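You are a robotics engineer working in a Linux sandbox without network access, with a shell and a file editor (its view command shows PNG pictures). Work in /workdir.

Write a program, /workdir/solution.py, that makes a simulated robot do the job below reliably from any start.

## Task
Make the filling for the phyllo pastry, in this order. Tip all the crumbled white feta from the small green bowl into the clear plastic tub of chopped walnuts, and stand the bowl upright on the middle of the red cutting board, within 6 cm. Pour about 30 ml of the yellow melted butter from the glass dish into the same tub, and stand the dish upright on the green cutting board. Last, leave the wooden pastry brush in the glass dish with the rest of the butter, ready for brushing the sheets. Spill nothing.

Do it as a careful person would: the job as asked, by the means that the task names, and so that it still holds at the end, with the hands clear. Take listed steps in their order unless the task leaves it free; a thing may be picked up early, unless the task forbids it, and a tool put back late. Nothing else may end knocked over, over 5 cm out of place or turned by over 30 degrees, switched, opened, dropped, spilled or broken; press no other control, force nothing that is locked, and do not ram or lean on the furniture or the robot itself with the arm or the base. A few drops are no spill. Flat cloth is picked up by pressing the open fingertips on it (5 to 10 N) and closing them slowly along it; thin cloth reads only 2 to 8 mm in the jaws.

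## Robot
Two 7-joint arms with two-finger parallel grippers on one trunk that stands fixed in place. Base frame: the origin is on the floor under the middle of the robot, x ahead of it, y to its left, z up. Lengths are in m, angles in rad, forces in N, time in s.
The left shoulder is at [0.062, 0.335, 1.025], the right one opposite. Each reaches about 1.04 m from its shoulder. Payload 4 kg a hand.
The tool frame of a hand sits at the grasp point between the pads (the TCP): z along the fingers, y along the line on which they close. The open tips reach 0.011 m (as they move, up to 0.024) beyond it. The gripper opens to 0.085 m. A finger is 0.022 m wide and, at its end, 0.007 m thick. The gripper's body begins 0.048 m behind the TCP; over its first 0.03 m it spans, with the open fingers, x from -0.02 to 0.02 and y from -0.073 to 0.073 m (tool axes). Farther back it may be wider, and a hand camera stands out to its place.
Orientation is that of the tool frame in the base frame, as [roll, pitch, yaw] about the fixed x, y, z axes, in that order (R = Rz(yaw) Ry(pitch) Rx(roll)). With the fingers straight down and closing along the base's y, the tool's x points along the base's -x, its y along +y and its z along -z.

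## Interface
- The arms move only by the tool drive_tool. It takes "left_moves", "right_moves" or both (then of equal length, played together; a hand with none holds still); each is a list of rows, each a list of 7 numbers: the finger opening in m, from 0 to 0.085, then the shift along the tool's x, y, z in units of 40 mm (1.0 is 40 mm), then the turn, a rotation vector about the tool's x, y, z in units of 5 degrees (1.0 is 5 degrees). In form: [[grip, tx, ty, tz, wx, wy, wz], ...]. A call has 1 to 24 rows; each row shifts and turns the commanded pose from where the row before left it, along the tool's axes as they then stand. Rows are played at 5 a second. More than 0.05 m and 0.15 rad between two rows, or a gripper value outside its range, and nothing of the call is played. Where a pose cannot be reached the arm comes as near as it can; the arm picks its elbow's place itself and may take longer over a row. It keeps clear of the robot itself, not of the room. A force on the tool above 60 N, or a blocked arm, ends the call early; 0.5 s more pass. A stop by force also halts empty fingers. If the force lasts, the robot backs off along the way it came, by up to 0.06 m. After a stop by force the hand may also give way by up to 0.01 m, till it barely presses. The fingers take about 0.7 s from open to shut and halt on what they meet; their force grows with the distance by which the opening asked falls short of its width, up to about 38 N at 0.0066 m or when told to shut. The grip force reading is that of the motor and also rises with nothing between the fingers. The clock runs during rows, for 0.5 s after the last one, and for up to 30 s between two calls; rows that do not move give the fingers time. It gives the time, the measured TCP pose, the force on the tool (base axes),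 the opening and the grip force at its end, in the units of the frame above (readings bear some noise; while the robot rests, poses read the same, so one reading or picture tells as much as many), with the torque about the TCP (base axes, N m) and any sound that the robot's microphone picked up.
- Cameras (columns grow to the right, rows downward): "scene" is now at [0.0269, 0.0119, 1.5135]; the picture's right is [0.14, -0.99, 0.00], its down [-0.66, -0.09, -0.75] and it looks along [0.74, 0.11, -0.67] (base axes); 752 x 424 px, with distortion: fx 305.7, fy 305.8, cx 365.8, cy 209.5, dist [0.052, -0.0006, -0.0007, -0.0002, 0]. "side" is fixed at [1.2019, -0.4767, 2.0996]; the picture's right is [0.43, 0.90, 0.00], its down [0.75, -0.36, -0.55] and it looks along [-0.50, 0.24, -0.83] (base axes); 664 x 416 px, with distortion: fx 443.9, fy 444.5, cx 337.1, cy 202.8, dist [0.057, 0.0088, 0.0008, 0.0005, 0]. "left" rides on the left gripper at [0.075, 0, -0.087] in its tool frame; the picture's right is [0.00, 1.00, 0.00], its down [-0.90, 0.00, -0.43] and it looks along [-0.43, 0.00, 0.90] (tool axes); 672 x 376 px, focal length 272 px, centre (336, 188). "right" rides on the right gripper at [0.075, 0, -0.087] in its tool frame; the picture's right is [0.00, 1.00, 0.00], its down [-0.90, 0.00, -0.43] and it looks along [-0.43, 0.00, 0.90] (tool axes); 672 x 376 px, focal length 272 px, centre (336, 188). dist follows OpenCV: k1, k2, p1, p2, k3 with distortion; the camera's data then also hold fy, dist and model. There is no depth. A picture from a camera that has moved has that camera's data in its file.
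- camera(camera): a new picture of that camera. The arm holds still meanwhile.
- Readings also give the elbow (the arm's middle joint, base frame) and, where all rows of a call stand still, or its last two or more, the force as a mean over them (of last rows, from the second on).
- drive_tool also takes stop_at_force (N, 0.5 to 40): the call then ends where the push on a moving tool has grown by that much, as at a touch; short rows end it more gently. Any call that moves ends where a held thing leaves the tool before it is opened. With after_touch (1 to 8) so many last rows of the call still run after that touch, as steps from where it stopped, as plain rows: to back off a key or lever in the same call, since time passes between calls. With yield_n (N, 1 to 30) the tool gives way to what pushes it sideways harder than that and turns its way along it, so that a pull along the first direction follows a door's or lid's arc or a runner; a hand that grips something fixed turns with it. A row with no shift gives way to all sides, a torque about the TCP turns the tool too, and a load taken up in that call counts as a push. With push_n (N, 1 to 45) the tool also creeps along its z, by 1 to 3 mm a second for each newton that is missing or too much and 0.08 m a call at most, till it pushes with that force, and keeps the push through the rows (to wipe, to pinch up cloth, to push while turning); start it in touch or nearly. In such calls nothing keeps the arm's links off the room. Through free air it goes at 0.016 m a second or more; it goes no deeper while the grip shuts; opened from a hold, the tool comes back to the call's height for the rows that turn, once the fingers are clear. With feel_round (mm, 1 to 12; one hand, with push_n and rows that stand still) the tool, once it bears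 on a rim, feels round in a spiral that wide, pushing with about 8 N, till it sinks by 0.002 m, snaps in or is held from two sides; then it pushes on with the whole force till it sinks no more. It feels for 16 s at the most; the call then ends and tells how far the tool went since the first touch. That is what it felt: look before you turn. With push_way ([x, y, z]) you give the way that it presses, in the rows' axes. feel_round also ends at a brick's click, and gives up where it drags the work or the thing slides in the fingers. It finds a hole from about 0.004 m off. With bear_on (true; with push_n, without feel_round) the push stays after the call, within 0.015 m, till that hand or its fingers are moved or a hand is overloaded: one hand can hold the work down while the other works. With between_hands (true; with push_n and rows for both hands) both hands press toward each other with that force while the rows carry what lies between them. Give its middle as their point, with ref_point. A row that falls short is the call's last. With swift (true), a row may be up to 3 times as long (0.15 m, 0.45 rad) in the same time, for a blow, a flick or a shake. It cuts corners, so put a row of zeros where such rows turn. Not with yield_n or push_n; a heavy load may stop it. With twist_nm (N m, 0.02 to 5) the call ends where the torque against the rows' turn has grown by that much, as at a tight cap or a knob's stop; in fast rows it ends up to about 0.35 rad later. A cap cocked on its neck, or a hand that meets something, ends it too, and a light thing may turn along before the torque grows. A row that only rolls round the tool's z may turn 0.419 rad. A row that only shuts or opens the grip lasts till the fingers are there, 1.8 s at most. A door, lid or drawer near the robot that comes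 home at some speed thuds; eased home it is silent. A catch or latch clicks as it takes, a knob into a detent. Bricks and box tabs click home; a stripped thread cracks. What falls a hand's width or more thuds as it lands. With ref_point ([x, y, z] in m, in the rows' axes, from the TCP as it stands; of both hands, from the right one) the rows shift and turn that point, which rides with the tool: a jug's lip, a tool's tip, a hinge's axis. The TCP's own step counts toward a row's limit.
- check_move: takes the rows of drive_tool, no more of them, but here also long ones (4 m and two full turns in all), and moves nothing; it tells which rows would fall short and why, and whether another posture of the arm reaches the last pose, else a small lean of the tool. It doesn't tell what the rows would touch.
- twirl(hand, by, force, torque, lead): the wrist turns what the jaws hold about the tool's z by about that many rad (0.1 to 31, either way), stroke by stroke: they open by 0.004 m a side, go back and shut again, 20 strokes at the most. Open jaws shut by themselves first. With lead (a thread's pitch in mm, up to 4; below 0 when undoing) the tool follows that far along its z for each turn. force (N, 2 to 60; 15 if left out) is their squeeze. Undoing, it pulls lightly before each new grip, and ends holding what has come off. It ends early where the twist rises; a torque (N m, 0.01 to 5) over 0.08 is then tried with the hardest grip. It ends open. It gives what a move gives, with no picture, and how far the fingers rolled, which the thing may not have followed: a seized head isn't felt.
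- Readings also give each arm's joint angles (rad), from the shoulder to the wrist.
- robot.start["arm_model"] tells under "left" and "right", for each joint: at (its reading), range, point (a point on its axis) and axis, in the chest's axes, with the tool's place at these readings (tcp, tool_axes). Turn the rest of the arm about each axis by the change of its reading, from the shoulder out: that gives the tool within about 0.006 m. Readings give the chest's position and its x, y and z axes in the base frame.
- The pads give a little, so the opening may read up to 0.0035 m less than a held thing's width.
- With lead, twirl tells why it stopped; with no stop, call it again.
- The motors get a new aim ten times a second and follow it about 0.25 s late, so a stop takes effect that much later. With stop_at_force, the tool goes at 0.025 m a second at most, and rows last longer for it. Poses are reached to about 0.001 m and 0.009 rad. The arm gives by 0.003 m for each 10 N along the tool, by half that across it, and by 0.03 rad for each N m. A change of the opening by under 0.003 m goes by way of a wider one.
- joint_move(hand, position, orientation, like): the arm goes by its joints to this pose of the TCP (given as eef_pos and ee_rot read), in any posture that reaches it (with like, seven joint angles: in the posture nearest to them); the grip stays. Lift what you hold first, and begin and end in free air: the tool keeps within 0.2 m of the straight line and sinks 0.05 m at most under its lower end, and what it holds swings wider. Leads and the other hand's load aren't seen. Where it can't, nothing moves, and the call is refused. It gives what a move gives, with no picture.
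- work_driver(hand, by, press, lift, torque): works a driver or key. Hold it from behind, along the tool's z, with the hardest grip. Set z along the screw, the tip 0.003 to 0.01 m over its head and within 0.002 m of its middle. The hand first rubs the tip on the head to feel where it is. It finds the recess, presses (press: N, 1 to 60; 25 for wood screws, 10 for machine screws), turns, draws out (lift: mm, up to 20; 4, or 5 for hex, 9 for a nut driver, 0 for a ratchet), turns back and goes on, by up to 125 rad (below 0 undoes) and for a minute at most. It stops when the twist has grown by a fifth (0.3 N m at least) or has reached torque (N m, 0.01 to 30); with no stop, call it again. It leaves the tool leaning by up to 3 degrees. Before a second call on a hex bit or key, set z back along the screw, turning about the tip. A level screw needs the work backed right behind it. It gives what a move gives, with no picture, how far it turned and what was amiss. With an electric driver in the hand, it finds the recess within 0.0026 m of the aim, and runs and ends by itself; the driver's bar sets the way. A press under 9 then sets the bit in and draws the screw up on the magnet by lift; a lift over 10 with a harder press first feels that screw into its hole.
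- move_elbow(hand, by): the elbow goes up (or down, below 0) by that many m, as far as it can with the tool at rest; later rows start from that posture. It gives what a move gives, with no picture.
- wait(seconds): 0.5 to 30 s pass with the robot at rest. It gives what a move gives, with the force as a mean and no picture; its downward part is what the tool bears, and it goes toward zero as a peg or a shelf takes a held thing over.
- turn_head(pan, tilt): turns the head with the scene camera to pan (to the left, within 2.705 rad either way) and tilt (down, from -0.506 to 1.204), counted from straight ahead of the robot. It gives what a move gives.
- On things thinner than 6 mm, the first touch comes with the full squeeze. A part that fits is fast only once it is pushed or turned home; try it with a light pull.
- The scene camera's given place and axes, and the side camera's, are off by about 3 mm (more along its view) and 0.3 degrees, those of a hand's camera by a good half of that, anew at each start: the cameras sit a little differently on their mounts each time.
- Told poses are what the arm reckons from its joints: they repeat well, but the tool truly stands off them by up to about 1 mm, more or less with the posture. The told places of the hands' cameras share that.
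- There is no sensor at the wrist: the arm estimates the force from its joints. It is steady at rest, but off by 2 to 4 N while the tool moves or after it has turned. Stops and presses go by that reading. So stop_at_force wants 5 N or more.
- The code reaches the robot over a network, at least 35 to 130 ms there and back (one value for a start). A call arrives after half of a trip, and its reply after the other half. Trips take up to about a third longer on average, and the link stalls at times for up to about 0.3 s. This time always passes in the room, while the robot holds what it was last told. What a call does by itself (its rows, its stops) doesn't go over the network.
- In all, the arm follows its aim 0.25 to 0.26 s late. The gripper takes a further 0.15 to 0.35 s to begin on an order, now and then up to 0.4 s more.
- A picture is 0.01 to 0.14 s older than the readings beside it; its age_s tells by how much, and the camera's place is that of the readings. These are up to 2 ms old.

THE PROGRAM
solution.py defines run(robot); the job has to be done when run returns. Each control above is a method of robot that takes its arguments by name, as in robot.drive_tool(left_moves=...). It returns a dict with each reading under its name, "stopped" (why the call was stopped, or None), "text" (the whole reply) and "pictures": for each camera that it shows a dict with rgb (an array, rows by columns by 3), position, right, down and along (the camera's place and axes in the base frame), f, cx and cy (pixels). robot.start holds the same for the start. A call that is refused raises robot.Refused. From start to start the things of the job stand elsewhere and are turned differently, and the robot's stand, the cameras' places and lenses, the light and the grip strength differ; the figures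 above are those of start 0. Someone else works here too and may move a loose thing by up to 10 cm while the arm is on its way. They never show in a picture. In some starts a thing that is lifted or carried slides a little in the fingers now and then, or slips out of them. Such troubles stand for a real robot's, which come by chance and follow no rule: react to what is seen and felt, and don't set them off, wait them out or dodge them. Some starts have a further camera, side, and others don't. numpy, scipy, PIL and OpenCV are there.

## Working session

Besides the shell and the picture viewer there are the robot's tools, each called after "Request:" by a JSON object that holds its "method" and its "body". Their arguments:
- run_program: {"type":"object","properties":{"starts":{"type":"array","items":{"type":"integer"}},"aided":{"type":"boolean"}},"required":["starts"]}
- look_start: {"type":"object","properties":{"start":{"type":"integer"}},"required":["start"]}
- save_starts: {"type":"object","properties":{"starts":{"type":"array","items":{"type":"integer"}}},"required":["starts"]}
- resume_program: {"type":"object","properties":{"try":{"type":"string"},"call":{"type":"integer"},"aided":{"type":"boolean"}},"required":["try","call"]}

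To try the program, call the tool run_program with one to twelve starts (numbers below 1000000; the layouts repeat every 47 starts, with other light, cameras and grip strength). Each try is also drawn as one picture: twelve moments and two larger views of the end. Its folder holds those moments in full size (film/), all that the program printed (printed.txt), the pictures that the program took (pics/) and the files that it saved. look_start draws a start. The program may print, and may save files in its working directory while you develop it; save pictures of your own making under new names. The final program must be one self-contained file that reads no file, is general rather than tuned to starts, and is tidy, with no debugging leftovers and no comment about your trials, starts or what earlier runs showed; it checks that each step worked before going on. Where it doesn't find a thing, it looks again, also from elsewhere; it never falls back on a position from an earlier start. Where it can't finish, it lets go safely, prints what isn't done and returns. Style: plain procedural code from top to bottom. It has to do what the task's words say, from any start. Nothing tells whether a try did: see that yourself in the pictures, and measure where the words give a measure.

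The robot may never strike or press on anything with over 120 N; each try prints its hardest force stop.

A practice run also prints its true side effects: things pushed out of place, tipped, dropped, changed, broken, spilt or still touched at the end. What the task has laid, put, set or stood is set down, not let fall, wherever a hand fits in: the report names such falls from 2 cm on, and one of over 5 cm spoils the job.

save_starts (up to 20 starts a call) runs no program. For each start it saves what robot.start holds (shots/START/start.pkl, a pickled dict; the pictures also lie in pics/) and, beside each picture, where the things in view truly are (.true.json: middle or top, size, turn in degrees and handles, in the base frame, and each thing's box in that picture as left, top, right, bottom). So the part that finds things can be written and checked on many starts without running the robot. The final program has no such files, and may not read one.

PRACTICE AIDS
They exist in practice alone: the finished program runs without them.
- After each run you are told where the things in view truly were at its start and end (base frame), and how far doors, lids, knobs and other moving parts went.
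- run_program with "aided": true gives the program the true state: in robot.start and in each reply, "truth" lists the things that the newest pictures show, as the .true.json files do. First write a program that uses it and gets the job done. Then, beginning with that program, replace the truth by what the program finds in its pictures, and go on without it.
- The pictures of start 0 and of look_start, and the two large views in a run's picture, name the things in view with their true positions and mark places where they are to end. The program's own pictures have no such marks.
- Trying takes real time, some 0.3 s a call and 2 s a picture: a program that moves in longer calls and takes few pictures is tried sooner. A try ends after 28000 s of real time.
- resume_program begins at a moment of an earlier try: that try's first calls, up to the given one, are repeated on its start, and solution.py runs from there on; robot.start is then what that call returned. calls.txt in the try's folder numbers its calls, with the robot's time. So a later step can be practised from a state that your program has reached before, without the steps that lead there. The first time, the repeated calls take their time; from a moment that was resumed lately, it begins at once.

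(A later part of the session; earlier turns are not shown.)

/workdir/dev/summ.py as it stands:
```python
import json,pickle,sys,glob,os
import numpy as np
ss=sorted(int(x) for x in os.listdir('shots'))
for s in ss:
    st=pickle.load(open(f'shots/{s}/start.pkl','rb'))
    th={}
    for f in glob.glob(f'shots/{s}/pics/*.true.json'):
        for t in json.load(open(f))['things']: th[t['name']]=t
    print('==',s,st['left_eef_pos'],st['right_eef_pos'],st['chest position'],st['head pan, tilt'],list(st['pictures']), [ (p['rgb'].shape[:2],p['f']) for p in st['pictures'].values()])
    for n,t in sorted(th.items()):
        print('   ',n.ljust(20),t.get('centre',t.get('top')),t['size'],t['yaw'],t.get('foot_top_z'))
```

```bash
cd /workdir && sed -i "s/print('   ',n.ljust(20).*/print('   ',n.ljust(20),{k:v for k,v in t.items() if k not in('name','box','tilt')})/" dev/summ.py && python3 dev/summ.py | sed "s/'//g"
```

```text
== 0 [0.3457, 0.1491, 1.2738] [0.3023, -0.5824, 1.274] [0.0001, 0.0002, 1.0249] [0.141, 0.73] [scene, right, left, side] [((424, 752), 305.7), ((376, 672), 271.7), ((376, 672), 271.7), ((416, 664), 443.9)]
    butter dish          {centre: [0.994, 0.004, 0.968], size: [0.125, 0.122, 0.056], yaw: 171.0, foot_top_z: [0.94, 0.996]}
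    deli tub             {centre: [0.602, 0.054, 0.982], size: [0.119, 0.116, 0.084], yaw: 90.0, foot_top_z: [0.94, 1.024]}
    green cutting board  {top: [0.753, 0.415, 0.956], size: [0.37, 0.29], yaw: 90.0}
    pastry brush         {centre: [0.675, -0.188, 0.957], size: [0.23, 0.045, 0.012], yaw: -20.0, foot_top_z: [0.951, 0.964]}
    pinch bowl           {centre: [0.881, -0.338, 0.968], size: [0.092, 0.09, 0.057], yaw: -135.0, foot_top_z: [0.94, 0.997]}
    red cutting board    {top: [0.624, -0.239, 0.952], size: [0.32, 0.26], yaw: 82.0}
== 1 [0.3618, 0.4059, 1.2748] [0.3734, -0.3355, 1.1293] [-0.0, -0.0001, 1.0248] [0.871, 0.564] [scene, right, left, side] [((424, 752), 306.4), ((376, 672), 271.7), ((376, 672), 271.7), ((416, 664), 492.3)]
    butter dish          {centre: [0.718, 0.658, 0.968], size: [0.125, 0.122, 0.056], yaw: -13.0, foot_top_z: [0.94, 0.996]}
    cutting board        {centre: [0.632, 0.321, 0.946], size: [0.405, 0.276, 0.012], yaw: 127.0, foot_top_z: [0.94, 0.952]}
    deli tub             {centre: [0.325, 0.467, 0.982], size: [0.119, 0.116, 0.084], yaw: 71.0, foot_top_z: [0.94, 1.024]}
    green cutting board  {top: [0.274, 0.861, 0.956], size: [0.37, 0.29], yaw: 135.0}
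    pastry brush         {centre: [0.69, 0.315, 0.957], size: [0.23, 0.045, 0.012], yaw: 63.0, foot_top_z: [0.951, 0.964]}
    pinch bowl           {centre: [0.827, 0.472, 0.968], size: [0.092, 0.09, 0.057], yaw: -119.0, foot_top_z: [0.94, 0.997]}
    rear left hob knob   {centre: [0.445, 0.706, 0.956], handles: [[0.445, 0.706, 0.96]], moves: turns, axis: [0.0, 0.0, 1.0], pivot: [0.445, 0.706, 0.944], now: 0.0, shut_open: [0.0, 240.0]}
    rear right hob knob  {centre: [0.387, 0.645, 0.956], handles: [[0.387, 0.645, 0.96]], moves: turns, axis: [0.0, 0.0, 1.0], pivot: [0.387, 0.645, 0.944], now: 0.0, shut_open: [0.0, 240.0]}
    red cutting board    {top: [0.646, 0.307, 0.952], size: [0.32, 0.26], yaw: 127.0}
== 2 [0.351, 0.1347, 1.2748] [0.3094, -0.5749, 1.2749] [-0.0001, -0.0002, 1.0247] [0.18, 0.747] [scene, right, left, side] [((424, 752), 343.7), ((376, 672), 271.7), ((376, 672), 271.7), ((416, 664), 456.2)]
    butter dish          {centre: [0.965, -0.002, 0.968], size: [0.125, 0.122, 0.056], yaw: -46.0, foot_top_z: [0.94, 0.996]}
    deli tub             {centre: [0.547, 0.16, 0.982], size: [0.119, 0.116, 0.084], yaw: -156.0, foot_top_z: [0.94, 1.024]}
    green cutting board  {top: [0.803, 0.415, 0.956], size: [0.37, 0.29], yaw: 90.0}
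    pastry brush         {centre: [0.663, -0.217, 0.957], size: [0.23, 0.045, 0.012], yaw: 175.0, foot_top_z: [0.951, 0.964]}
    pinch bowl           {centre: [0.919, -0.352, 0.968], size: [0.092, 0.09, 0.057], yaw: 38.0, foot_top_z: [0.94, 0.997]}
    red cutting board    {top: [0.674, -0.239, 0.952], size: [0.32, 0.26], yaw: 82.0}
== 3 [0.3346, 0.1712, 1.2743] [0.3405, -0.5383, 1.273] [0.0001, -0.0002, 1.0249] [0.391, 0.871] [scene, right, left, side] [((424, 752), 255.8), ((376, 672), 271.7), ((376, 672), 271.7), ((416, 664), 489.5)]
    butter dish          {centre: [0.8, 0.027, 0.968], size: [0.125, 0.122, 0.056], yaw: -180.0, foot_top_z: [0.94, 0.996]}
    cutting board        {centre: [0.474, -0.069, 0.946], size: [0.405, 0.276, 0.012], yaw: 82.0, foot_top_z: [0.94, 0.952]}
    deli tub             {centre: [0.452, 0.204, 0.982], size: [0.119, 0.116, 0.084], yaw: 90.0, foot_top_z: [0.94, 1.024]}
    green cutting board  {top: [0.603, 0.565, 0.956], size: [0.37, 0.29], yaw: 90.0}
    pastry brush         {centre: [0.445, -0.053, 0.957], size: [0.23, 0.045, 0.012], yaw: -153.0, foot_top_z: [0.951, 0.964]}
    pinch bowl           {centre: [0.822, -0.243, 0.968], size: [0.092, 0.09, 0.057], yaw: -1.0, foot_top_z: [0.94, 0.997]}
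    rear right hob knob  {centre: [0.529, 0.333, 0.956], handles: [[0.529, 0.333, 0.96]], moves: turns, axis: [0.0, 0.0, 1.0], pivot: [0.529, 0.333, 0.944], now: 0.0, shut_open: [0.0, 240.0]}
    red cutting board    {top: [0.474, -0.089, 0.952], size: [0.32, 0.26], yaw: 82.0}
    serving spoon        {centre: [0.588, -0.384, 0.95], size: [0.31, 0.06, 0.021], yaw: -17.0, foot_top_z: [0.94, 0.961]}
== 4 [0.3526, 0.1303, 1.2736] [0.3243, -0.1904, 1.2741] [-0.0001, 0.0001, 1.0247] [-0.003, 0.674] [scene, right, left, side] [((424, 752), 306.5), ((376, 672), 271.7), ((376, 672), 271.7), ((416, 664), 393.4)]
    butter dish          {centre: [0.927, 0.014, 0.968], size: [0.125, 0.122, 0.056], yaw: -69.0, foot_top_z: [0.94, 0.996]}
    cutting board        {centre: [0.524, -0.219, 0.946], size: [0.405, 0.276, 0.012], yaw: 82.0, foot_top_z: [0.94, 0.952]}
    deli tub             {centre: [0.502, 0.054, 0.982], size: [0.119, 0.116, 0.084], yaw: 90.0, foot_top_z: [0.94, 1.024]}
    green cutting board  {top: [0.653, 0.415, 0.956], size: [0.37, 0.29], yaw: 90.0}
    pastry brush         {centre: [0.526, -0.191, 0.957], size: [0.23, 0.045, 0.012], yaw: 121.0, foot_top_z: [0.951, 0.964]}
    pinch bowl           {centre: [0.895, -0.296, 0.968], size: [0.092, 0.09, 0.057], yaw: 74.0, foot_top_z: [0.94, 0.997]}
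    rear left hob knob   {centre: [0.664, 0.184, 0.956], handles: [[0.664, 0.184, 0.96]], moves: turns, axis: [0.0, 0.0, 1.0], pivot: [0.664, 0.184, 0.944], now: 0.0, shut_open: [0.0, 240.0]}
    rear right hob knob  {centre: [0.579, 0.183, 0.956], handles: [[0.579, 0.183, 0.96]], moves: turns, axis: [0.0, 0.0, 1.0], pivot: [0.579, 0.183, 0.944], now: 0.0, shut_open: [0.0, 240.0]}
    red cutting board    {top: [0.524, -0.239, 0.952], size: [0.32, 0.26], yaw: 82.0}
== 5 [0.3104, 0.2106, 1.2752] [0.3735, -0.3356, 1.1291] [0.0001, 0.0001, 1.0248] [0.276, 0.803] [scene, right, left, side] [((424, 752), 308.9), ((376, 672), 271.7), ((376, 672), 271.7), ((416, 664), 384.8)]
    butter dish          {centre: [0.84, 0.125, 0.968], size: [0.125, 0.122, 0.056], yaw: -62.0, foot_top_z: [0.94, 0.996]}
    cutlery drawer       {centre: [0.564, -0.37, 0.783], handles: [[0.38, -0.37, 0.809]], moves: slides, axis: [-1.0, 0.0, 0.0], now: 0.0, shut_open: [0.0, 0.32]}
    deli tub             {centre: [0.432, 0.384, 0.982], size: [0.119, 0.116, 0.084], yaw: -86.0, foot_top_z: [0.94, 1.024]}
    green cutting board  {top: [0.703, 0.665, 0.956], size: [0.37, 0.29], yaw: 90.0}
    pastry brush         {centre: [0.605, -0.099, 0.957], size: [0.23, 0.045, 0.012], yaw: -45.0, foot_top_z: [0.951, 0.964]}
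    pinch bowl           {centre: [0.978, -0.04, 0.968], size: [0.092, 0.09, 0.057], yaw: -126.0, foot_top_z: [0.94, 0.997]}
    red cutting board    {top: [0.574, 0.011, 0.952], size: [0.32, 0.26], yaw: 82.0}
    serving spoon        {centre: [0.688, -0.284, 0.95], size: [0.31, 0.06, 0.021], yaw: -17.0, foot_top_z: [0.94, 0.961]}
== 6 [0.3577, 0.1156, 1.2732] [0.3005, -0.5841, 1.2734] [-0.0, -0.0001, 1.0247] [0.117, 0.723] [scene, right, left, side] [((424, 752), 335.7), ((376, 672), 271.7), ((376, 672), 271.7), ((416, 664), 492.6)]
    butter dish          {centre: [0.881, 0.041, 0.968], size: [0.125, 0.122, 0.056], yaw: 66.0, foot_top_z: [0.94, 0.996]}
    deli tub             {centre: [0.502, 0.054, 0.982], size: [0.119, 0.116, 0.084], yaw: 90.0, foot_top_z: [0.94, 1.024]}
    green cutting board  {top: [0.653, 0.415, 0.956], size: [0.37, 0.29], yaw: 90.0}
    pastry brush         {centre: [0.571, -0.269, 0.957], size: [0.23, 0.045, 0.012], yaw: 120.0, foot_top_z: [0.951, 0.964]}
    pinch bowl           {centre: [0.883, -0.369, 0.968], size: [0.092, 0.09, 0.057], yaw: 64.0, foot_top_z: [0.94, 0.997]}
    rear left hob knob   {centre: [0.664, 0.184, 0.956], handles: [[0.664, 0.184, 0.96]], moves: turns, axis: [0.0, 0.0, 1.0], pivot: [0.664, 0.184, 0.944], now: 0.0, shut_open: [0.0, 240.0]}
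    rear right hob knob  {centre: [0.579, 0.183, 0.956], handles: [[0.579, 0.183, 0.96]], moves: turns, axis: [0.0, 0.0, 1.0], pivot: [0.579, 0.183, 0.944], now: 0.0, shut_open: [0.0, 240.0]}
    red cutting board    {top: [0.524, -0.239, 0.952], size: [0.32, 0.26], yaw: 82.0}
    serving spoon        {centre: [0.638, -0.534, 0.95], size: [0.31, 0.06, 0.021], yaw: -17.0, foot_top_z: [0.94, 0.961]}
== 7 [0.348, 0.1427, 1.2746] [0.3091, -0.5748, 1.2744] [0.0, -0.0003, 1.0247] [0.113, 0.771] [scene, right, left, side] [((424, 752), 257.8), ((376, 672), 271.7), ((376, 672), 271.7), ((416, 664), 409.9)]
    butter dish          {centre: [0.92, -0.046, 0.968], size: [0.125, 0.122, 0.056], yaw: -33.0, foot_top_z: [0.94, 0.996]}
    deli tub             {centre: [0.46, 0.128, 0.982], size: [0.119, 0.116, 0.084], yaw: 71.0, foot_top_z: [0.94, 1.024]}
    green cutting board  {top: [0.703, 0.415, 0.956], size: [0.37, 0.29], yaw: 90.0}
    pastry brush         {centre: [0.636, -0.137, 0.957], size: [0.23, 0.045, 0.012], yaw: -49.0, foot_top_z: [0.951, 0.964]}
    pinch bowl           {centre: [0.898, -0.244, 0.968], size: [0.092, 0.09, 0.057], yaw: 100.0, foot_top_z: [0.94, 0.997]}
    rear right hob knob  {centre: [0.629, 0.183, 0.956], handles: [[0.629, 0.183, 0.96]], moves: turns, axis: [0.0, 0.0, 1.0], pivot: [0.629, 0.183, 0.944], now: 0.0, shut_open: [0.0, 240.0]}
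    red cutting board    {top: [0.574, -0.239, 0.952], size: [0.32, 0.26], yaw: 82.0}
== 8 [0.3524, 0.131, 1.2749] [0.3052, -0.5792, 1.2751] [0.0002, -0.0001, 1.0248] [-0.014, 0.759] [scene, right, left, side] [((424, 752), 330.2), ((376, 672), 271.7), ((376, 672), 271.7), ((416, 664), 432.3)]
    butter dish          {centre: [0.972, 0.019, 0.968], size: [0.125, 0.122, 0.056], yaw: -126.0, foot_top_z: [0.94, 0.996]}
    deli tub             {centre: [0.543, 0.114, 0.982], size: [0.119, 0.116, 0.084], yaw: -116.0, foot_top_z: [0.94, 1.024]}
    green cutting board  {top: [0.803, 0.415, 0.956], size: [0.37, 0.29], yaw: 90.0}
    pastry brush         {centre: [0.74, -0.246, 0.957], size: [0.23, 0.045, 0.012], yaw: -100.0, foot_top_z: [0.951, 0.964]}
    pinch bowl           {centre: [0.931, -0.372, 0.968], size: [0.092, 0.09, 0.057], yaw: 62.0, foot_top_z: [0.94, 0.997]}
    red cutting board    {top: [0.674, -0.239, 0.952], size: [0.32, 0.26], yaw: 82.0}
== 9 [0.3591, 0.1118, 1.2725] [0.3014, -0.5833, 1.2733] [-0.0001, 0.0001, 1.0247] [0.122, 0.66] [scene, right, left, side] [((424, 752), 349.3), ((376, 672), 271.7), ((376, 672), 271.7), ((416, 664), 454.9)]
    butter dish          {centre: [0.957, 0.04, 0.968], size: [0.125, 0.122, 0.056], yaw: -164.0, foot_top_z: [0.94, 0.996]}
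    deli tub             {centre: [0.552, 0.054, 0.982], size: [0.119, 0.116, 0.084], yaw: 90.0, foot_top_z: [0.94, 1.024]}
    green cutting board  {top: [0.703, 0.415, 0.956], size: [0.37, 0.29], yaw: 90.0}
    pastry brush         {centre: [0.541, -0.275, 0.957], size: [0.23, 0.045, 0.012], yaw: -48.0, foot_top_z: [0.951, 0.964]}
    pinch bowl           {centre: [0.867, -0.337, 0.968], size: [0.092, 0.09, 0.057], yaw: 51.0, foot_top_z: [0.94, 0.997]}
    rear right hob knob  {centre: [0.629, 0.183, 0.956], handles: [[0.629, 0.183, 0.96]], moves: turns, axis: [0.0, 0.0, 1.0], pivot: [0.629, 0.183, 0.944], now: 0.0, shut_open: [0.0, 240.0]}
    red cutting board    {top: [0.574, -0.239, 0.952], size: [0.32, 0.26], yaw: 82.0}
== 10 [0.2545, 0.2779, 1.2741] [0.3742, -0.3353, 1.1296] [-0.0, 0.0001, 1.0248] [0.269, 0.784] [scene, right, left, side] [((424, 752), 257.2), ((376, 672), 271.7), ((376, 672), 271.7), ((416, 664), 350.5)]
    butter dish          {centre: [0.899, 0.236, 0.968], size: [0.125, 0.122, 0.056], yaw: -28.0, foot_top_z: [0.94, 0.996]}
    cutlery drawer       {centre: [0.464, -0.37, 0.783], handles: [[0.28, -0.37, 0.809]], moves: slides, axis: [-1.0, 0.0, 0.0], now: 0.0, shut_open: [0.0, 0.32]}
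    cutting board        {centre: [0.474, 0.031, 0.946], size: [0.405, 0.276, 0.012], yaw: 82.0, foot_top_z: [0.94, 0.952]}
    deli tub             {centre: [0.351, 0.382, 0.982], size: [0.119, 0.116, 0.084], yaw: 83.0, foot_top_z: [0.94, 1.024]}
    green cutting board  {top: [0.603, 0.665, 0.956], size: [0.37, 0.29], yaw: 90.0}
    pastry brush         {centre: [0.52, 0.065, 0.957], size: [0.23, 0.045, 0.012], yaw: 54.0, foot_top_z: [0.951, 0.964]}
    pinch bowl           {centre: [0.903, -0.068, 0.968], size: [0.092, 0.09, 0.057], yaw: 32.0, foot_top_z: [0.94, 0.997]}
    rear right hob knob  {centre: [0.529, 0.433, 0.956], handles: [[0.529, 0.433, 0.96]], moves: turns, axis: [0.0, 0.0, 1.0], pivot: [0.529, 0.433, 0.944], now: 0.0, shut_open: [0.0, 240.0]}
    red cutting board    {top: [0.474, 0.011, 0.952], size: [0.32, 0.26], yaw: 82.0}
    serving spoon        {centre: [0.588, -0.284, 0.95], size: [0.31, 0.06, 0.021], yaw: -17.0, foot_top_z: [0.94, 0.961]}
== 11 [0.3461, 0.1471, 1.275] [0.3241, -0.189, 1.2752] [0.0001, 0.0, 1.0249] [0.051, 0.634] [scene, right, left, side] [((424, 752), 297.7), ((376, 672), 271.7), ((376, 672), 271.7), ((416, 664), 490.7)]
    butter dish          {centre: [0.978, -0.116, 0.968], size: [0.125, 0.122, 0.056], yaw: 168.0, foot_top_z: [0.94, 0.996]}
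    cutting board        {centre: [0.624, -0.219, 0.946], size: [0.405, 0.276, 0.012], yaw: 82.0, foot_top_z: [0.94, 0.952]}
    deli tub             {centre: [0.508, 0.118, 0.982], size: [0.119, 0.116, 0.084], yaw: 164.0, foot_top_z: [0.94, 1.024]}
    green cutting board  {top: [0.753, 0.415, 0.956], size: [0.37, 0.29], yaw: 90.0}
    pastry brush         {centre: [0.528, -0.234, 0.957], size: [0.23, 0.045, 0.012], yaw: 93.0, foot_top_z: [0.951, 0.964]}
    pinch bowl           {centre: [0.897, -0.321, 0.968], size: [0.092, 0.09, 0.057], yaw: -162.0, foot_top_z: [0.94, 0.997]}
    red cutting board    {top: [0.624, -0.239, 0.952], size: [0.32, 0.26], yaw: 82.0}
== 12 [0.353, 0.1302, 1.2739] [0.3136, -0.5712, 1.2742] [0.0, 0.0001, 1.0247] [0.25, 0.77] [scene, right, left, side] [((424, 752), 274.2), ((376, 672), 271.7), ((376, 672), 271.7), ((416, 664), 496.2)]
    butter dish          {centre: [0.863, -0.068, 0.968], size: [0.125, 0.122, 0.056], yaw: -27.0, foot_top_z: [0.94, 0.996]}
    deli tub             {centre: [0.552, 0.104, 0.982], size: [0.119, 0.116, 0.084], yaw: 90.0, foot_top_z: [0.94, 1.024]}
    green cutting board  {top: [0.703, 0.465, 0.956], size: [0.37, 0.29], yaw: 90.0}
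    pastry brush         {centre: [0.593, -0.099, 0.957], size: [0.23, 0.045, 0.012], yaw: -20.0, foot_top_z: [0.951, 0.964]}
    pinch bowl           {centre: [0.872, -0.221, 0.968], size: [0.092, 0.09, 0.057], yaw: -100.0, foot_top_z: [0.94, 0.997]}
    rear right hob knob  {centre: [0.629, 0.233, 0.956], handles: [[0.629, 0.233, 0.96]], moves: turns, axis: [0.0, 0.0, 1.0], pivot: [0.629, 0.233, 0.944], now: 0.0, shut_open: [0.0, 240.0]}
    red cutting board    {top: [0.574, -0.189, 0.952], size: [0.32, 0.26], yaw: 82.0}
== 13 [0.3396, 0.1617, 1.275] [0.3406, -0.1606, 1.2749] [-0.0001, 0.0001, 1.025] [0.005, 0.707] [scene, right, left, side] [((424, 752), 311.3), ((376, 672), 271.7), ((376, 672), 271.7), ((416, 664), 404.1)]
    butter dish          {centre: [0.905, -0.024, 0.968], size: [0.125, 0.122, 0.056], yaw: 115.0, foot_top_z: [0.94, 0.996]}
    cutting board        {centre: [0.624, -0.269, 0.946], size: [0.405, 0.276, 0.012], yaw: 82.0, foot_top_z: [0.94, 0.952]}
    deli tub             {centre: [0.507, 0.084, 0.982], size: [0.119, 0.116, 0.084], yaw: 67.0, foot_top_z: [0.94, 1.024]}
    green cutting board  {top: [0.753, 0.365, 0.956], size: [0.37, 0.29], yaw: 90.0}
    pastry brush         {centre: [0.615, -0.252, 0.957], size: [0.23, 0.045, 0.012], yaw: 20.0, foot_top_z: [0.951, 0.964]}
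    pinch bowl           {centre: [0.925, -0.193, 0.968], size: [0.092, 0.09, 0.057], yaw: 45.0, foot_top_z: [0.94, 0.997]}
    red cutting board    {top: [0.624, -0.289, 0.952], size: [0.32, 0.26], yaw: 82.0}
== 14 [0.3739, 0.3357, 1.1292] [0.3001, -0.584, 1.275] [-0.0002, -0.0001, 1.0248] [0.129, 0.857] [scene, right, left, side] [((424, 752), 249.9), ((376, 672), 271.7), ((376, 672), 271.7), ((416, 664), 404.1)]
    butter dish          {centre: [0.944, -0.048, 0.968], size: [0.125, 0.122, 0.056], yaw: 66.0, foot_top_z: [0.94, 0.996]}
    cutting board        {centre: [0.753, 0.427, 0.95], size: [0.4, 0.305, 0.012], yaw: 91.0, foot_top_z: [0.944, 0.956]}
    deli tub             {centre: [0.514, 0.126, 0.982], size: [0.119, 0.116, 0.084], yaw: -69.0, foot_top_z: [0.94, 1.024]}
    green cutting board  {top: [0.753, 0.415, 0.956], size: [0.37, 0.29], yaw: 90.0}
    pastry brush         {centre: [0.587, -0.295, 0.957], size: [0.23, 0.045, 0.012], yaw: -20.0, foot_top_z: [0.951, 0.964]}
    pinch bowl           {centre: [0.944, -0.323, 0.968], size: [0.092, 0.09, 0.057], yaw: 33.0, foot_top_z: [0.94, 0.997]}
    rear right hob knob  {centre: [0.679, 0.183, 0.956], handles: [[0.679, 0.183, 0.96]], moves: turns, axis: [0.0, 0.0, 1.0], pivot: [0.679, 0.183, 0.944], now: 0.0, shut_open: [0.0, 240.0]}
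    red cutting board    {top: [0.624, -0.239, 0.952], size: [0.32, 0.26], yaw: 82.0}
== 15 [0.3742, 0.3354, 1.1293] [0.171, -0.6618, 1.2744] [-0.0001, 0.0, 1.0248] [-0.665, 0.571] [scene, right, left, side] [((424, 752), 249.1), ((376, 672), 271.7), ((376, 672), 271.7), ((416, 664), 395.6)]
    butter dish          {centre: [0.718, -0.76, 0.968], size: [0.125, 0.122, 0.056], yaw: 71.0, foot_top_z: [0.94, 0.996]}
    cutting board        {centre: [0.321, -0.561, 0.946], size: [0.405, 0.276, 0.012], yaw: 37.0, foot_top_z: [0.94, 0.952]}
    deli tub             {centre: [0.455, -0.276, 0.982], size: [0.119, 0.116, 0.084], yaw: -44.0, foot_top_z: [0.94, 1.024]}
    green cutting board  {top: [0.861, -0.204, 0.956], size: [0.37, 0.29], yaw: 45.0}
    pastry brush         {centre: [0.326, -0.58, 0.957], size: [0.23, 0.045, 0.012], yaw: 100.0, foot_top_z: [0.951, 0.964]}
    pinch bowl           {centre: [0.517, -0.824, 0.968], size: [0.092, 0.09, 0.057], yaw: 125.0, foot_top_z: [0.94, 0.997]}
    red cutting board    {top: [0.307, -0.575, 0.952], size: [0.32, 0.26], yaw: 37.0}
    serving spoon        {centre: [0.179, -0.864, 0.95], size: [0.31, 0.06, 0.021], yaw: -62.0, foot_top_z: [0.94, 0.961]}
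== 16 [0.32, 0.198, 1.2748] [0.3739, -0.3357, 1.1293] [0.0, 0.0, 1.0249] [0.12, 0.738] [scene, right, left, side] [((424, 752), 257.1), ((376, 672), 271.7), ((376, 672), 271.7), ((416, 664), 424.4)]
    butter dish          {centre: [0.971, 0.082, 0.968], size: [0.125, 0.122, 0.056], yaw: -73.0, foot_top_z: [0.94, 0.996]}
    cutlery drawer       {centre: [0.564, -0.47, 0.783], handles: [[0.38, -0.47, 0.809]], moves: slides, axis: [-1.0, 0.0, 0.0], now: 0.0, shut_open: [0.0, 0.32]}
    cutting board        {centre: [0.574, -0.069, 0.946], size: [0.405, 0.276, 0.012], yaw: 82.0, foot_top_z: [0.94, 0.952]}
    deli tub             {centre: [0.451, 0.257, 0.982], size: [0.119, 0.116, 0.084], yaw: -33.0, foot_top_z: [0.94, 1.024]}
    green cutting board  {top: [0.703, 0.565, 0.956], size: [0.37, 0.29], yaw: 90.0}
    pastry brush         {centre: [0.507, -0.057, 0.957], size: [0.23, 0.045, 0.012], yaw: 68.0, foot_top_z: [0.951, 0.964]}
    pinch bowl           {centre: [0.956, -0.206, 0.968], size: [0.092, 0.09, 0.057], yaw: -75.0, foot_top_z: [0.94, 0.997]}
    red cutting board    {top: [0.574, -0.089, 0.952], size: [0.32, 0.26], yaw: 82.0}
    serving spoon        {centre: [0.688, -0.384, 0.95], size: [0.31, 0.06, 0.021], yaw: -17.0, foot_top_z: [0.94, 0.961]}
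== 17 [0.3515, 0.134, 1.2746] [0.3442, -0.1518, 1.2748] [-0.0, -0.0, 1.0248] [0.091, 0.677] [scene, right, left, side] [((424, 752), 348.6), ((376, 672), 271.7), ((376, 672), 271.7), ((416, 664), 370.4)]
    butter dish          {centre: [0.931, 0.046, 0.968], size: [0.125, 0.122, 0.056], yaw: 169.0, foot_top_z: [0.94, 0.996]}
    deli tub             {centre: [0.544, 0.267, 0.982], size: [0.119, 0.116, 0.084], yaw: -167.0, foot_top_z: [0.94, 1.024]}
    green cutting board  {top: [0.803, 0.465, 0.956], size: [0.37, 0.29], yaw: 90.0}
    pastry brush         {centre: [0.694, -0.285, 0.957], size: [0.23, 0.045, 0.012], yaw: 121.0, foot_top_z: [0.951, 0.964]}
    pinch bowl           {centre: [0.963, -0.187, 0.968], size: [0.092, 0.09, 0.057], yaw: 161.0, foot_top_z: [0.94, 0.997]}
    red cutting board    {top: [0.674, -0.189, 0.952], size: [0.32, 0.26], yaw: 82.0}
== 18 [0.3493, 0.1383, 1.2736] [0.3206, -0.1963, 1.274] [-0.0001, -0.0001, 1.0246] [0.101, 0.843] [scene, right, left, side] [((424, 752), 270.1), ((376, 672), 271.7), ((376, 672), 271.7), ((416, 664), 349.6)]
    butter dish          {centre: [0.876, -0.033, 0.968], size: [0.125, 0.122, 0.056], yaw: -53.0, foot_top_z: [0.94, 0.996]}
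    cutting board        {centre: [0.524, -0.219, 0.946], size: [0.405, 0.276, 0.012], yaw: 82.0, foot_top_z: [0.94, 0.952]}
    deli tub             {centre: [0.502, 0.054, 0.982], size: [0.119, 0.116, 0.084], yaw: 90.0, foot_top_z: [0.94, 1.024]}
    green cutting board  {top: [0.653, 0.415, 0.956], size: [0.37, 0.29], yaw: 90.0}
    pastry brush         {centre: [0.571, -0.146, 0.957], size: [0.23, 0.045, 0.012], yaw: 151.0, foot_top_z: [0.951, 0.964]}
    pinch bowl           {centre: [0.867, -0.302, 0.968], size: [0.092, 0.09, 0.057], yaw: 106.0, foot_top_z: [0.94, 0.997]}
    rear left hob knob   {centre: [0.664, 0.184, 0.956], handles: [[0.664, 0.184, 0.96]], moves: turns, axis: [0.0, 0.0, 1.0], pivot: [0.664, 0.184, 0.944], now: 0.0, shut_open: [0.0, 240.0]}
    rear right hob knob  {centre: [0.579, 0.183, 0.956], handles: [[0.579, 0.183, 0.96]], moves: turns, axis: [0.0, 0.0, 1.0], pivot: [0.579, 0.183, 0.944], now: 0.0, shut_open: [0.0, 240.0]}
    red cutting board    {top: [0.524, -0.239, 0.952], size: [0.32, 0.26], yaw: 82.0}
== 19 [0.3507, 0.1358, 1.2739] [0.3451, -0.15, 1.2744] [0.0002, 0.0, 1.0248] [0.035, 0.578] [scene, right, left, side] [((424, 752), 259.8), ((376, 672), 271.7), ((376, 672), 271.7), ((416, 664), 542.3)]
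    butter dish          {centre: [0.974, -0.023, 0.968], size: [0.125, 0.122, 0.056], yaw: -164.0, foot_top_z: [0.94, 0.996]}
    cutting board        {centre: [0.574, -0.219, 0.946], size: [0.405, 0.276, 0.012], yaw: 82.0, foot_top_z: [0.94, 0.952]}
    deli tub             {centre: [0.552, 0.054, 0.982], size: [0.119, 0.116, 0.084], yaw: 90.0, foot_top_z: [0.94, 1.024]}
    green cutting board  {top: [0.703, 0.415, 0.956], size: [0.37, 0.29], yaw: 90.0}
    pastry brush         {centre: [0.561, -0.173, 0.957], size: [0.23, 0.045, 0.012], yaw: -54.0, foot_top_z: [0.951, 0.964]}
    pinch bowl           {centre: [0.824, -0.186, 0.968], size: [0.092, 0.09, 0.057], yaw: -99.0, foot_top_z: [0.94, 0.997]}
    rear right hob knob  {centre: [0.629, 0.183, 0.956], handles: [[0.629, 0.183, 0.96]], moves: turns, axis: [0.0, 0.0, 1.0], pivot: [0.629, 0.183, 0.944], now: 0.0, shut_open: [0.0, 240.0]}
    red cutting board    {top: [0.574, -0.239, 0.952], size: [0.32, 0.26], yaw: 82.0}
```

View /workdir/dev/m1.png

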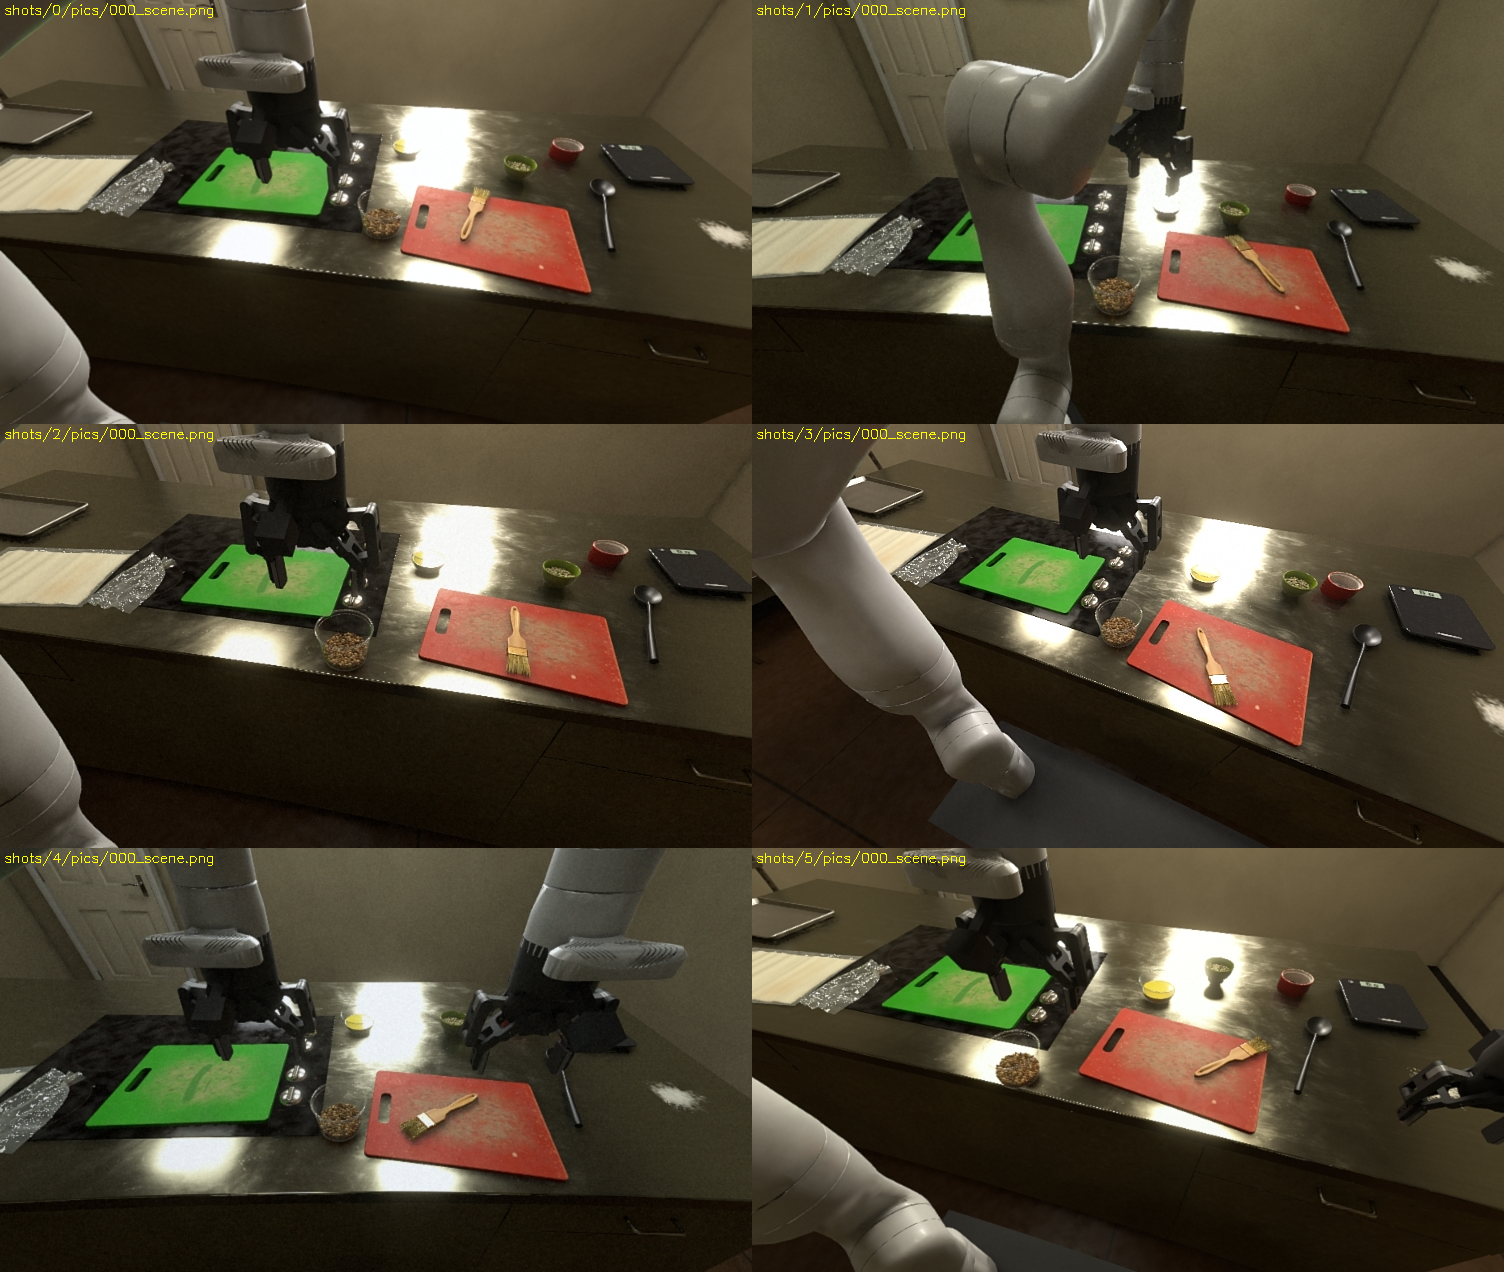

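View /workdir/dev/m2.png

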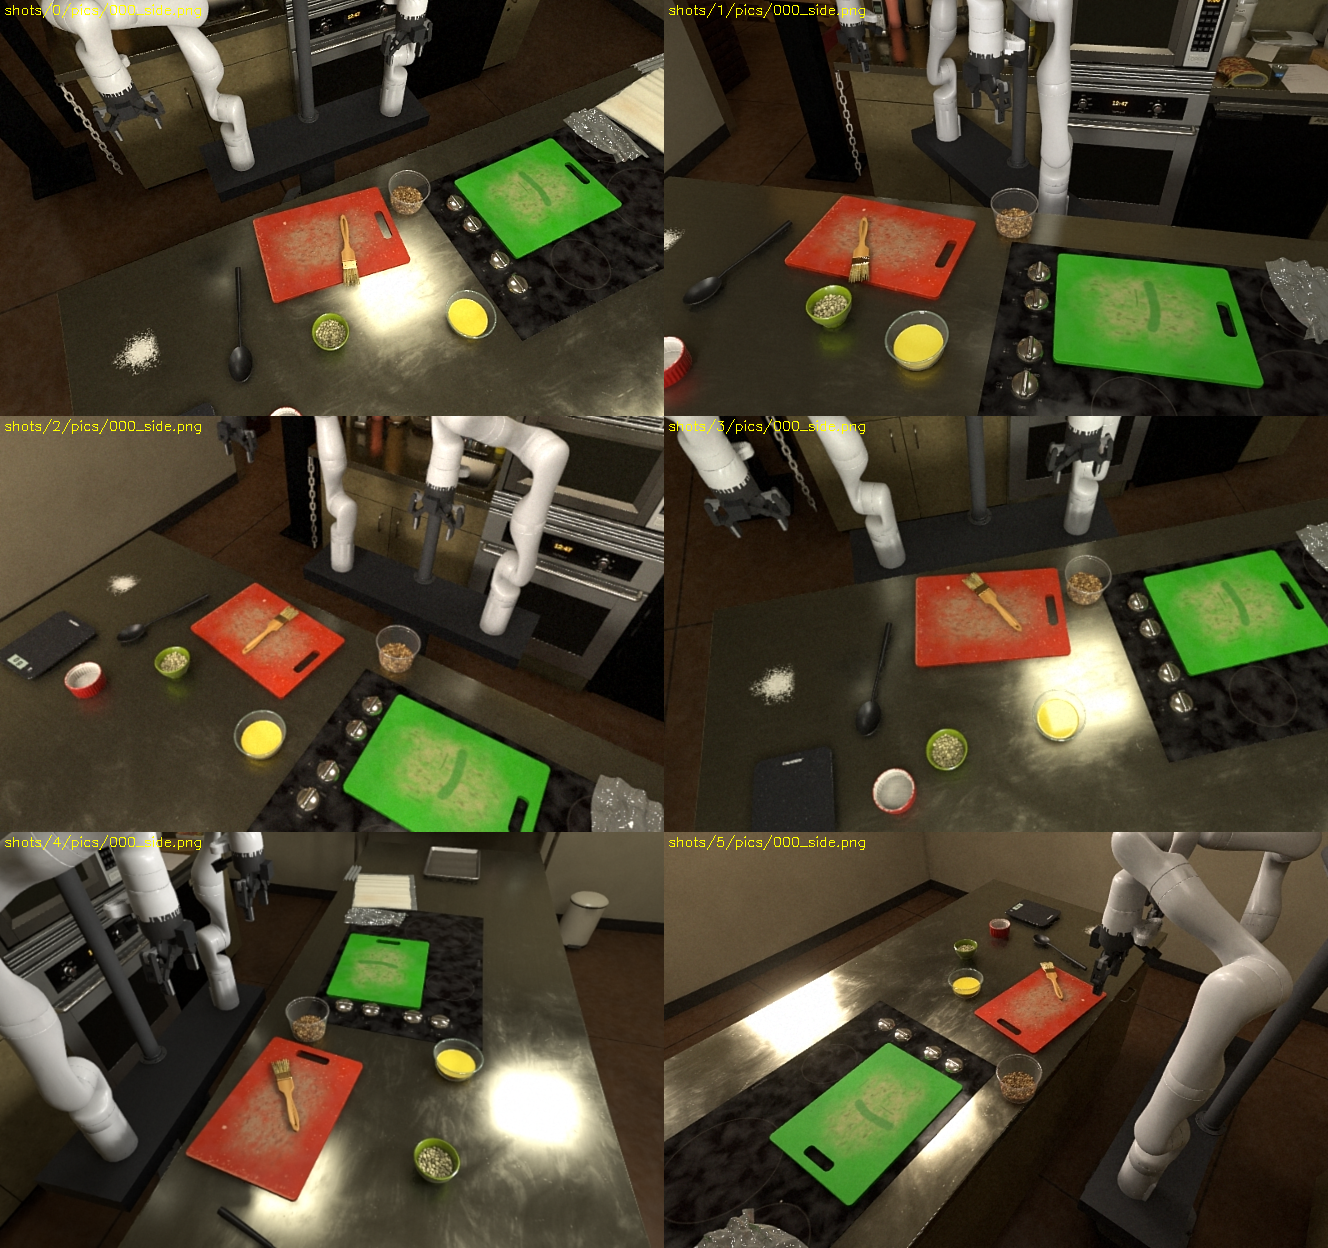

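Request:
{"method": "save_starts", "body": {"starts": [20,21,22,23,24,25,26,27,28,29,30,31,32,33,34]}}

```text
shots/20: start.pkl, pics/000_scene.true.json, pics/000_right.true.json, pics/000_left.true.json, pics/000_side.true.json
shots/21: start.pkl, pics/000_scene.true.json, pics/000_right.true.json, pics/000_left.true.json, pics/000_side.true.json
shots/22: start.pkl, pics/000_scene.true.json, pics/000_right.true.json, pics/000_left.true.json, pics/000_side.true.json
shots/23: start.pkl, pics/000_scene.true.json, pics/000_right.true.json, pics/000_left.true.json, pics/000_side.true.json
shots/24: start.pkl, pics/000_scene.true.json, pics/000_right.true.json, pics/000_left.true.json, pics/000_side.true.json
shots/25: start.pkl, pics/000_scene.true.json, pics/000_right.true.json, pics/000_left.true.json, pics/000_side.true.json
shots/26: start.pkl, pics/000_scene.true.json, pics/000_right.true.json, pics/000_left.true.json, pics/000_side.true.json
shots/27: start.pkl, pics/000_scene.true.json, pics/000_right.true.json, pics/000_left.true.json, pics/000_side.true.json
shots/28: start.pkl, pics/000_scene.true.json, pics/000_right.true.json, pics/000_left.true.json, pics/000_side.true.json
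shots/29: start.pkl, pics/000_scene.true.json, pics/000_right.true.json, pics/000_left.true.json, pics/000_side.true.json
shots/30: start.pkl, pics/000_scene.true.json, pics/000_right.true.json, pics/000_left.true.json, pics/000_side.true.json
shots/31: start.pkl, pics/000_scene.true.json, pics/000_right.true.json, pics/000_left.true.json, pics/000_side.true.json
shots/32: start.pkl, pics/000_scene.true.json, pics/000_right.true.json, pics/000_left.true.json, pics/000_side.true.json
shots/33: start.pkl, pics/000_scene.true.json, pics/000_right.true.json, pics/000_left.true.json, pics/000_side.true.json
shots/34: start.pkl, pics/000_scene.true.json, pics/000_right.true.json, pics/000_left.true.json, pics/000_side.true.json
```

```bash
cd /workdir && cat > dev/lay.py <<'E'
import json,pickle,sys,glob,os
import numpy as np
def layouts():
    out={}
    for s in sorted(int(x) for x in os.listdir('/workdir/shots')):
        th={}
        for f in glob.glob(f'/workdir/shots/{s}/pics/*.true.json'):
            for t in json.load(open(f))['things']: th[t['name']]=t
        out[s]=th
    return out
def start(s): return pickle.load(open(f'/workdir/shots/{s}/start.pkl','rb'))
if __name__=='__main__':
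  for s,th in layouts().items():
    st=start(s)
    g=lambda n: np.array(th[n].get('centre',th[n].get('top'))[:2]) if n in th else None
    print(s,'side' in st['pictures'],'yaw',th['green cutting board']['yaw']-90,'G',g('green cutting board'),'R',g('red cutting board'),'tub',g('deli tub'),'dish',g('butter dish'),'bowl',g('pinch bowl'),'br',g('pastry brush'),th['pastry brush']['yaw'],set(tuple(th[n]['size'])+tuple(th[n]['foot_top_z']) for n in['pinch bowl'])-{(0.092, 0.09, 0.057,.94,.997)} or '')
E
python3 dev/lay.py
```

```text
0 True yaw 0.0 G [0.753 0.415] R [ 0.624 -0.239] tub [0.602 0.054] dish [0.994 0.004] bowl [ 0.881 -0.338] br [ 0.675 -0.188] -20.0 
1 True yaw 45.0 G [0.274 0.861] R [0.646 0.307] tub [0.325 0.467] dish [0.718 0.658] bowl [0.827 0.472] br [0.69  0.315] 63.0 
2 True yaw 0.0 G [0.803 0.415] R [ 0.674 -0.239] tub [0.547 0.16 ] dish [ 0.965 -0.002] bowl [ 0.919 -0.352] br [ 0.663 -0.217] 175.0 
3 True yaw 0.0 G [0.603 0.565] R [ 0.474 -0.089] tub [0.452 0.204] dish [0.8   0.027] bowl [ 0.822 -0.243] br [ 0.445 -0.053] -153.0 
4 True yaw 0.0 G [0.653 0.415] R [ 0.524 -0.239] tub [0.502 0.054] dish [0.927 0.014] bowl [ 0.895 -0.296] br [ 0.526 -0.191] 121.0 
5 True yaw 0.0 G [0.703 0.665] R [0.574 0.011] tub [0.432 0.384] dish [0.84  0.125] bowl [ 0.978 -0.04 ] br [ 0.605 -0.099] -45.0 
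6 True yaw 0.0 G [0.653 0.415] R [ 0.524 -0.239] tub [0.502 0.054] dish [0.881 0.041] bowl [ 0.883 -0.369] br [ 0.571 -0.269] 120.0 
7 True yaw 0.0 G [0.703 0.415] R [ 0.574 -0.239] tub [0.46  0.128] dish [ 0.92  -0.046] bowl [ 0.898 -0.244] br [ 0.636 -0.137] -49.0 
8 True yaw 0.0 G [0.803 0.415] R [ 0.674 -0.239] tub [0.543 0.114] dish [0.972 0.019] bowl [ 0.931 -0.372] br [ 0.74  -0.246] -100.0 
9 True yaw 0.0 G [0.703 0.415] R [ 0.574 -0.239] tub [0.552 0.054] dish [0.957 0.04 ] bowl [ 0.867 -0.337] br [ 0.541 -0.275] -48.0 
10 True yaw 0.0 G [0.603 0.665] R [0.474 0.011] tub [0.351 0.382] dish [0.899 0.236] bowl [ 0.903 -0.068] br [0.52  0.065] 54.0 
11 True yaw 0.0 G [0.753 0.415] R [ 0.624 -0.239] tub [0.508 0.118] dish [ 0.978 -0.116] bowl [ 0.897 -0.321] br [ 0.528 -0.234] 93.0 
12 True yaw 0.0 G [0.703 0.465] R [ 0.574 -0.189] tub [0.552 0.104] dish [ 0.863 -0.068] bowl [ 0.872 -0.221] br [ 0.593 -0.099] -20.0 
13 True yaw 0.0 G [0.753 0.365] R [ 0.624 -0.289] tub [0.507 0.084] dish [ 0.905 -0.024] bowl [ 0.925 -0.193] br [ 0.615 -0.252] 20.0 
14 True yaw 0.0 G [0.753 0.415] R [ 0.624 -0.239] tub [0.514 0.126] dish [ 0.944 -0.048] bowl [ 0.944 -0.323] br [ 0.587 -0.295] -20.0 
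15 True yaw -45.0 G [ 0.861 -0.204] R [ 0.307 -0.575] tub [ 0.455 -0.276] dish [ 0.718 -0.76 ] bowl [ 0.517 -0.824] br [ 0.326 -0.58 ] 100.0 
16 True yaw 0.0 G [0.703 0.565] R [ 0.574 -0.089] tub [0.451 0.257] dish [0.971 0.082] bowl [ 0.956 -0.206] br [ 0.507 -0.057] 68.0 
17 True yaw 0.0 G [0.803 0.465] R [ 0.674 -0.189] tub [0.544 0.267] dish [0.931 0.046] bowl [ 0.963 -0.187] br [ 0.694 -0.285] 121.0 
18 True yaw 0.0 G [0.653 0.415] R [ 0.524 -0.239] tub [0.502 0.054] dish [ 0.876 -0.033] bowl [ 0.867 -0.302] br [ 0.571 -0.146] 151.0 
19 True yaw 0.0 G [0.703 0.415] R [ 0.574 -0.239] tub [0.552 0.054] dish [ 0.974 -0.023] bowl [ 0.824 -0.186] br [ 0.561 -0.173] -54.0 
20 True yaw 0.0 G [0.753 0.365] R [ 0.624 -0.289] tub [0.518 0.05 ] dish [ 0.907 -0.156] bowl [ 0.948 -0.385] br [ 0.636 -0.303] -167.0 
21 True yaw 0.0 G [0.703 0.365] R [ 0.574 -0.289] tub [0.472 0.084] dish [ 0.886 -0.084] bowl [ 0.946 -0.366] br [ 0.526 -0.21 ] -135.0 
22 True yaw 0.0 G [0.653 0.615] R [ 0.524 -0.039] tub [0.386 0.345] dish [0.885 0.176] bowl [ 0.933 -0.028] br [ 0.577 -0.005] -179.0 
23 True yaw 0.0 G [0.703 0.365] R [ 0.574 -0.289] tub [0.447 0.183] dish [ 0.969 -0.074] bowl [ 0.954 -0.32 ] br [ 0.564 -0.227] 164.0 
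24 True yaw 0.0 G [0.753 0.415] R [ 0.624 -0.239] tub [0.602 0.054] dish [0.943 0.001] bowl [ 0.908 -0.392] br [ 0.606 -0.238] -175.0 
25 True yaw 0.0 G [0.753 0.415] R [ 0.624 -0.239] tub [0.602 0.054] dish [0.866 0.038] bowl [ 0.916 -0.124] br [ 0.601 -0.155] -78.0 
26 True yaw 0.0 G [0.703 0.465] R [ 0.574 -0.189] tub [0.454 0.168] dish [0.834 0.081] bowl [ 0.87  -0.288] br [ 0.582 -0.078] 135.0 
27 True yaw 0.0 G [0.753 0.415] R [ 0.624 -0.239] tub [0.602 0.054] dish [ 0.988 -0.061] bowl [ 0.96  -0.341] br [ 0.668 -0.123] -147.0 
28 True yaw 0.0 G [0.703 0.465] R [ 0.574 -0.189] tub [0.457 0.178] dish [0.983 0.085] bowl [ 0.947 -0.172] br [ 0.58  -0.199] 84.0 
29 True yaw 0.0 G [0.753 0.365] R [ 0.624 -0.289] tub [0.502 0.153] dish [ 0.989 -0.04 ] bowl [ 0.943 -0.301] br [ 0.609 -0.294] 157.0 
30 True yaw -45.0 G [ 0.861 -0.204] R [ 0.307 -0.575] tub [ 0.469 -0.247] dish [ 0.79  -0.695] bowl [ 0.475 -0.891] br [ 0.371 -0.552] 136.0 
31 True yaw 0.0 G [0.753 0.465] R [ 0.624 -0.189] tub [0.602 0.104] dish [ 0.944 -0.002] bowl [ 0.963 -0.277] br [ 0.612 -0.232] -163.0 
32 True yaw 0.0 G [0.753 0.415] R [ 0.624 -0.239] tub [0.497 0.106] dish [ 0.923 -0.094] bowl [ 0.963 -0.329] br [ 0.662 -0.32 ] -128.0 
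33 True yaw 0.0 G [0.703 0.365] R [ 0.574 -0.289] tub [0.552 0.004] dish [ 0.918 -0.108] bowl [ 0.838 -0.293] br [ 0.559 -0.305] -52.0 
34 True yaw 0.0 G [0.753 0.465] R [ 0.624 -0.189] tub [0.499 0.269] dish [1.014 0.033] bowl [ 0.964 -0.336] br [ 0.648 -0.213] 75.0 
```

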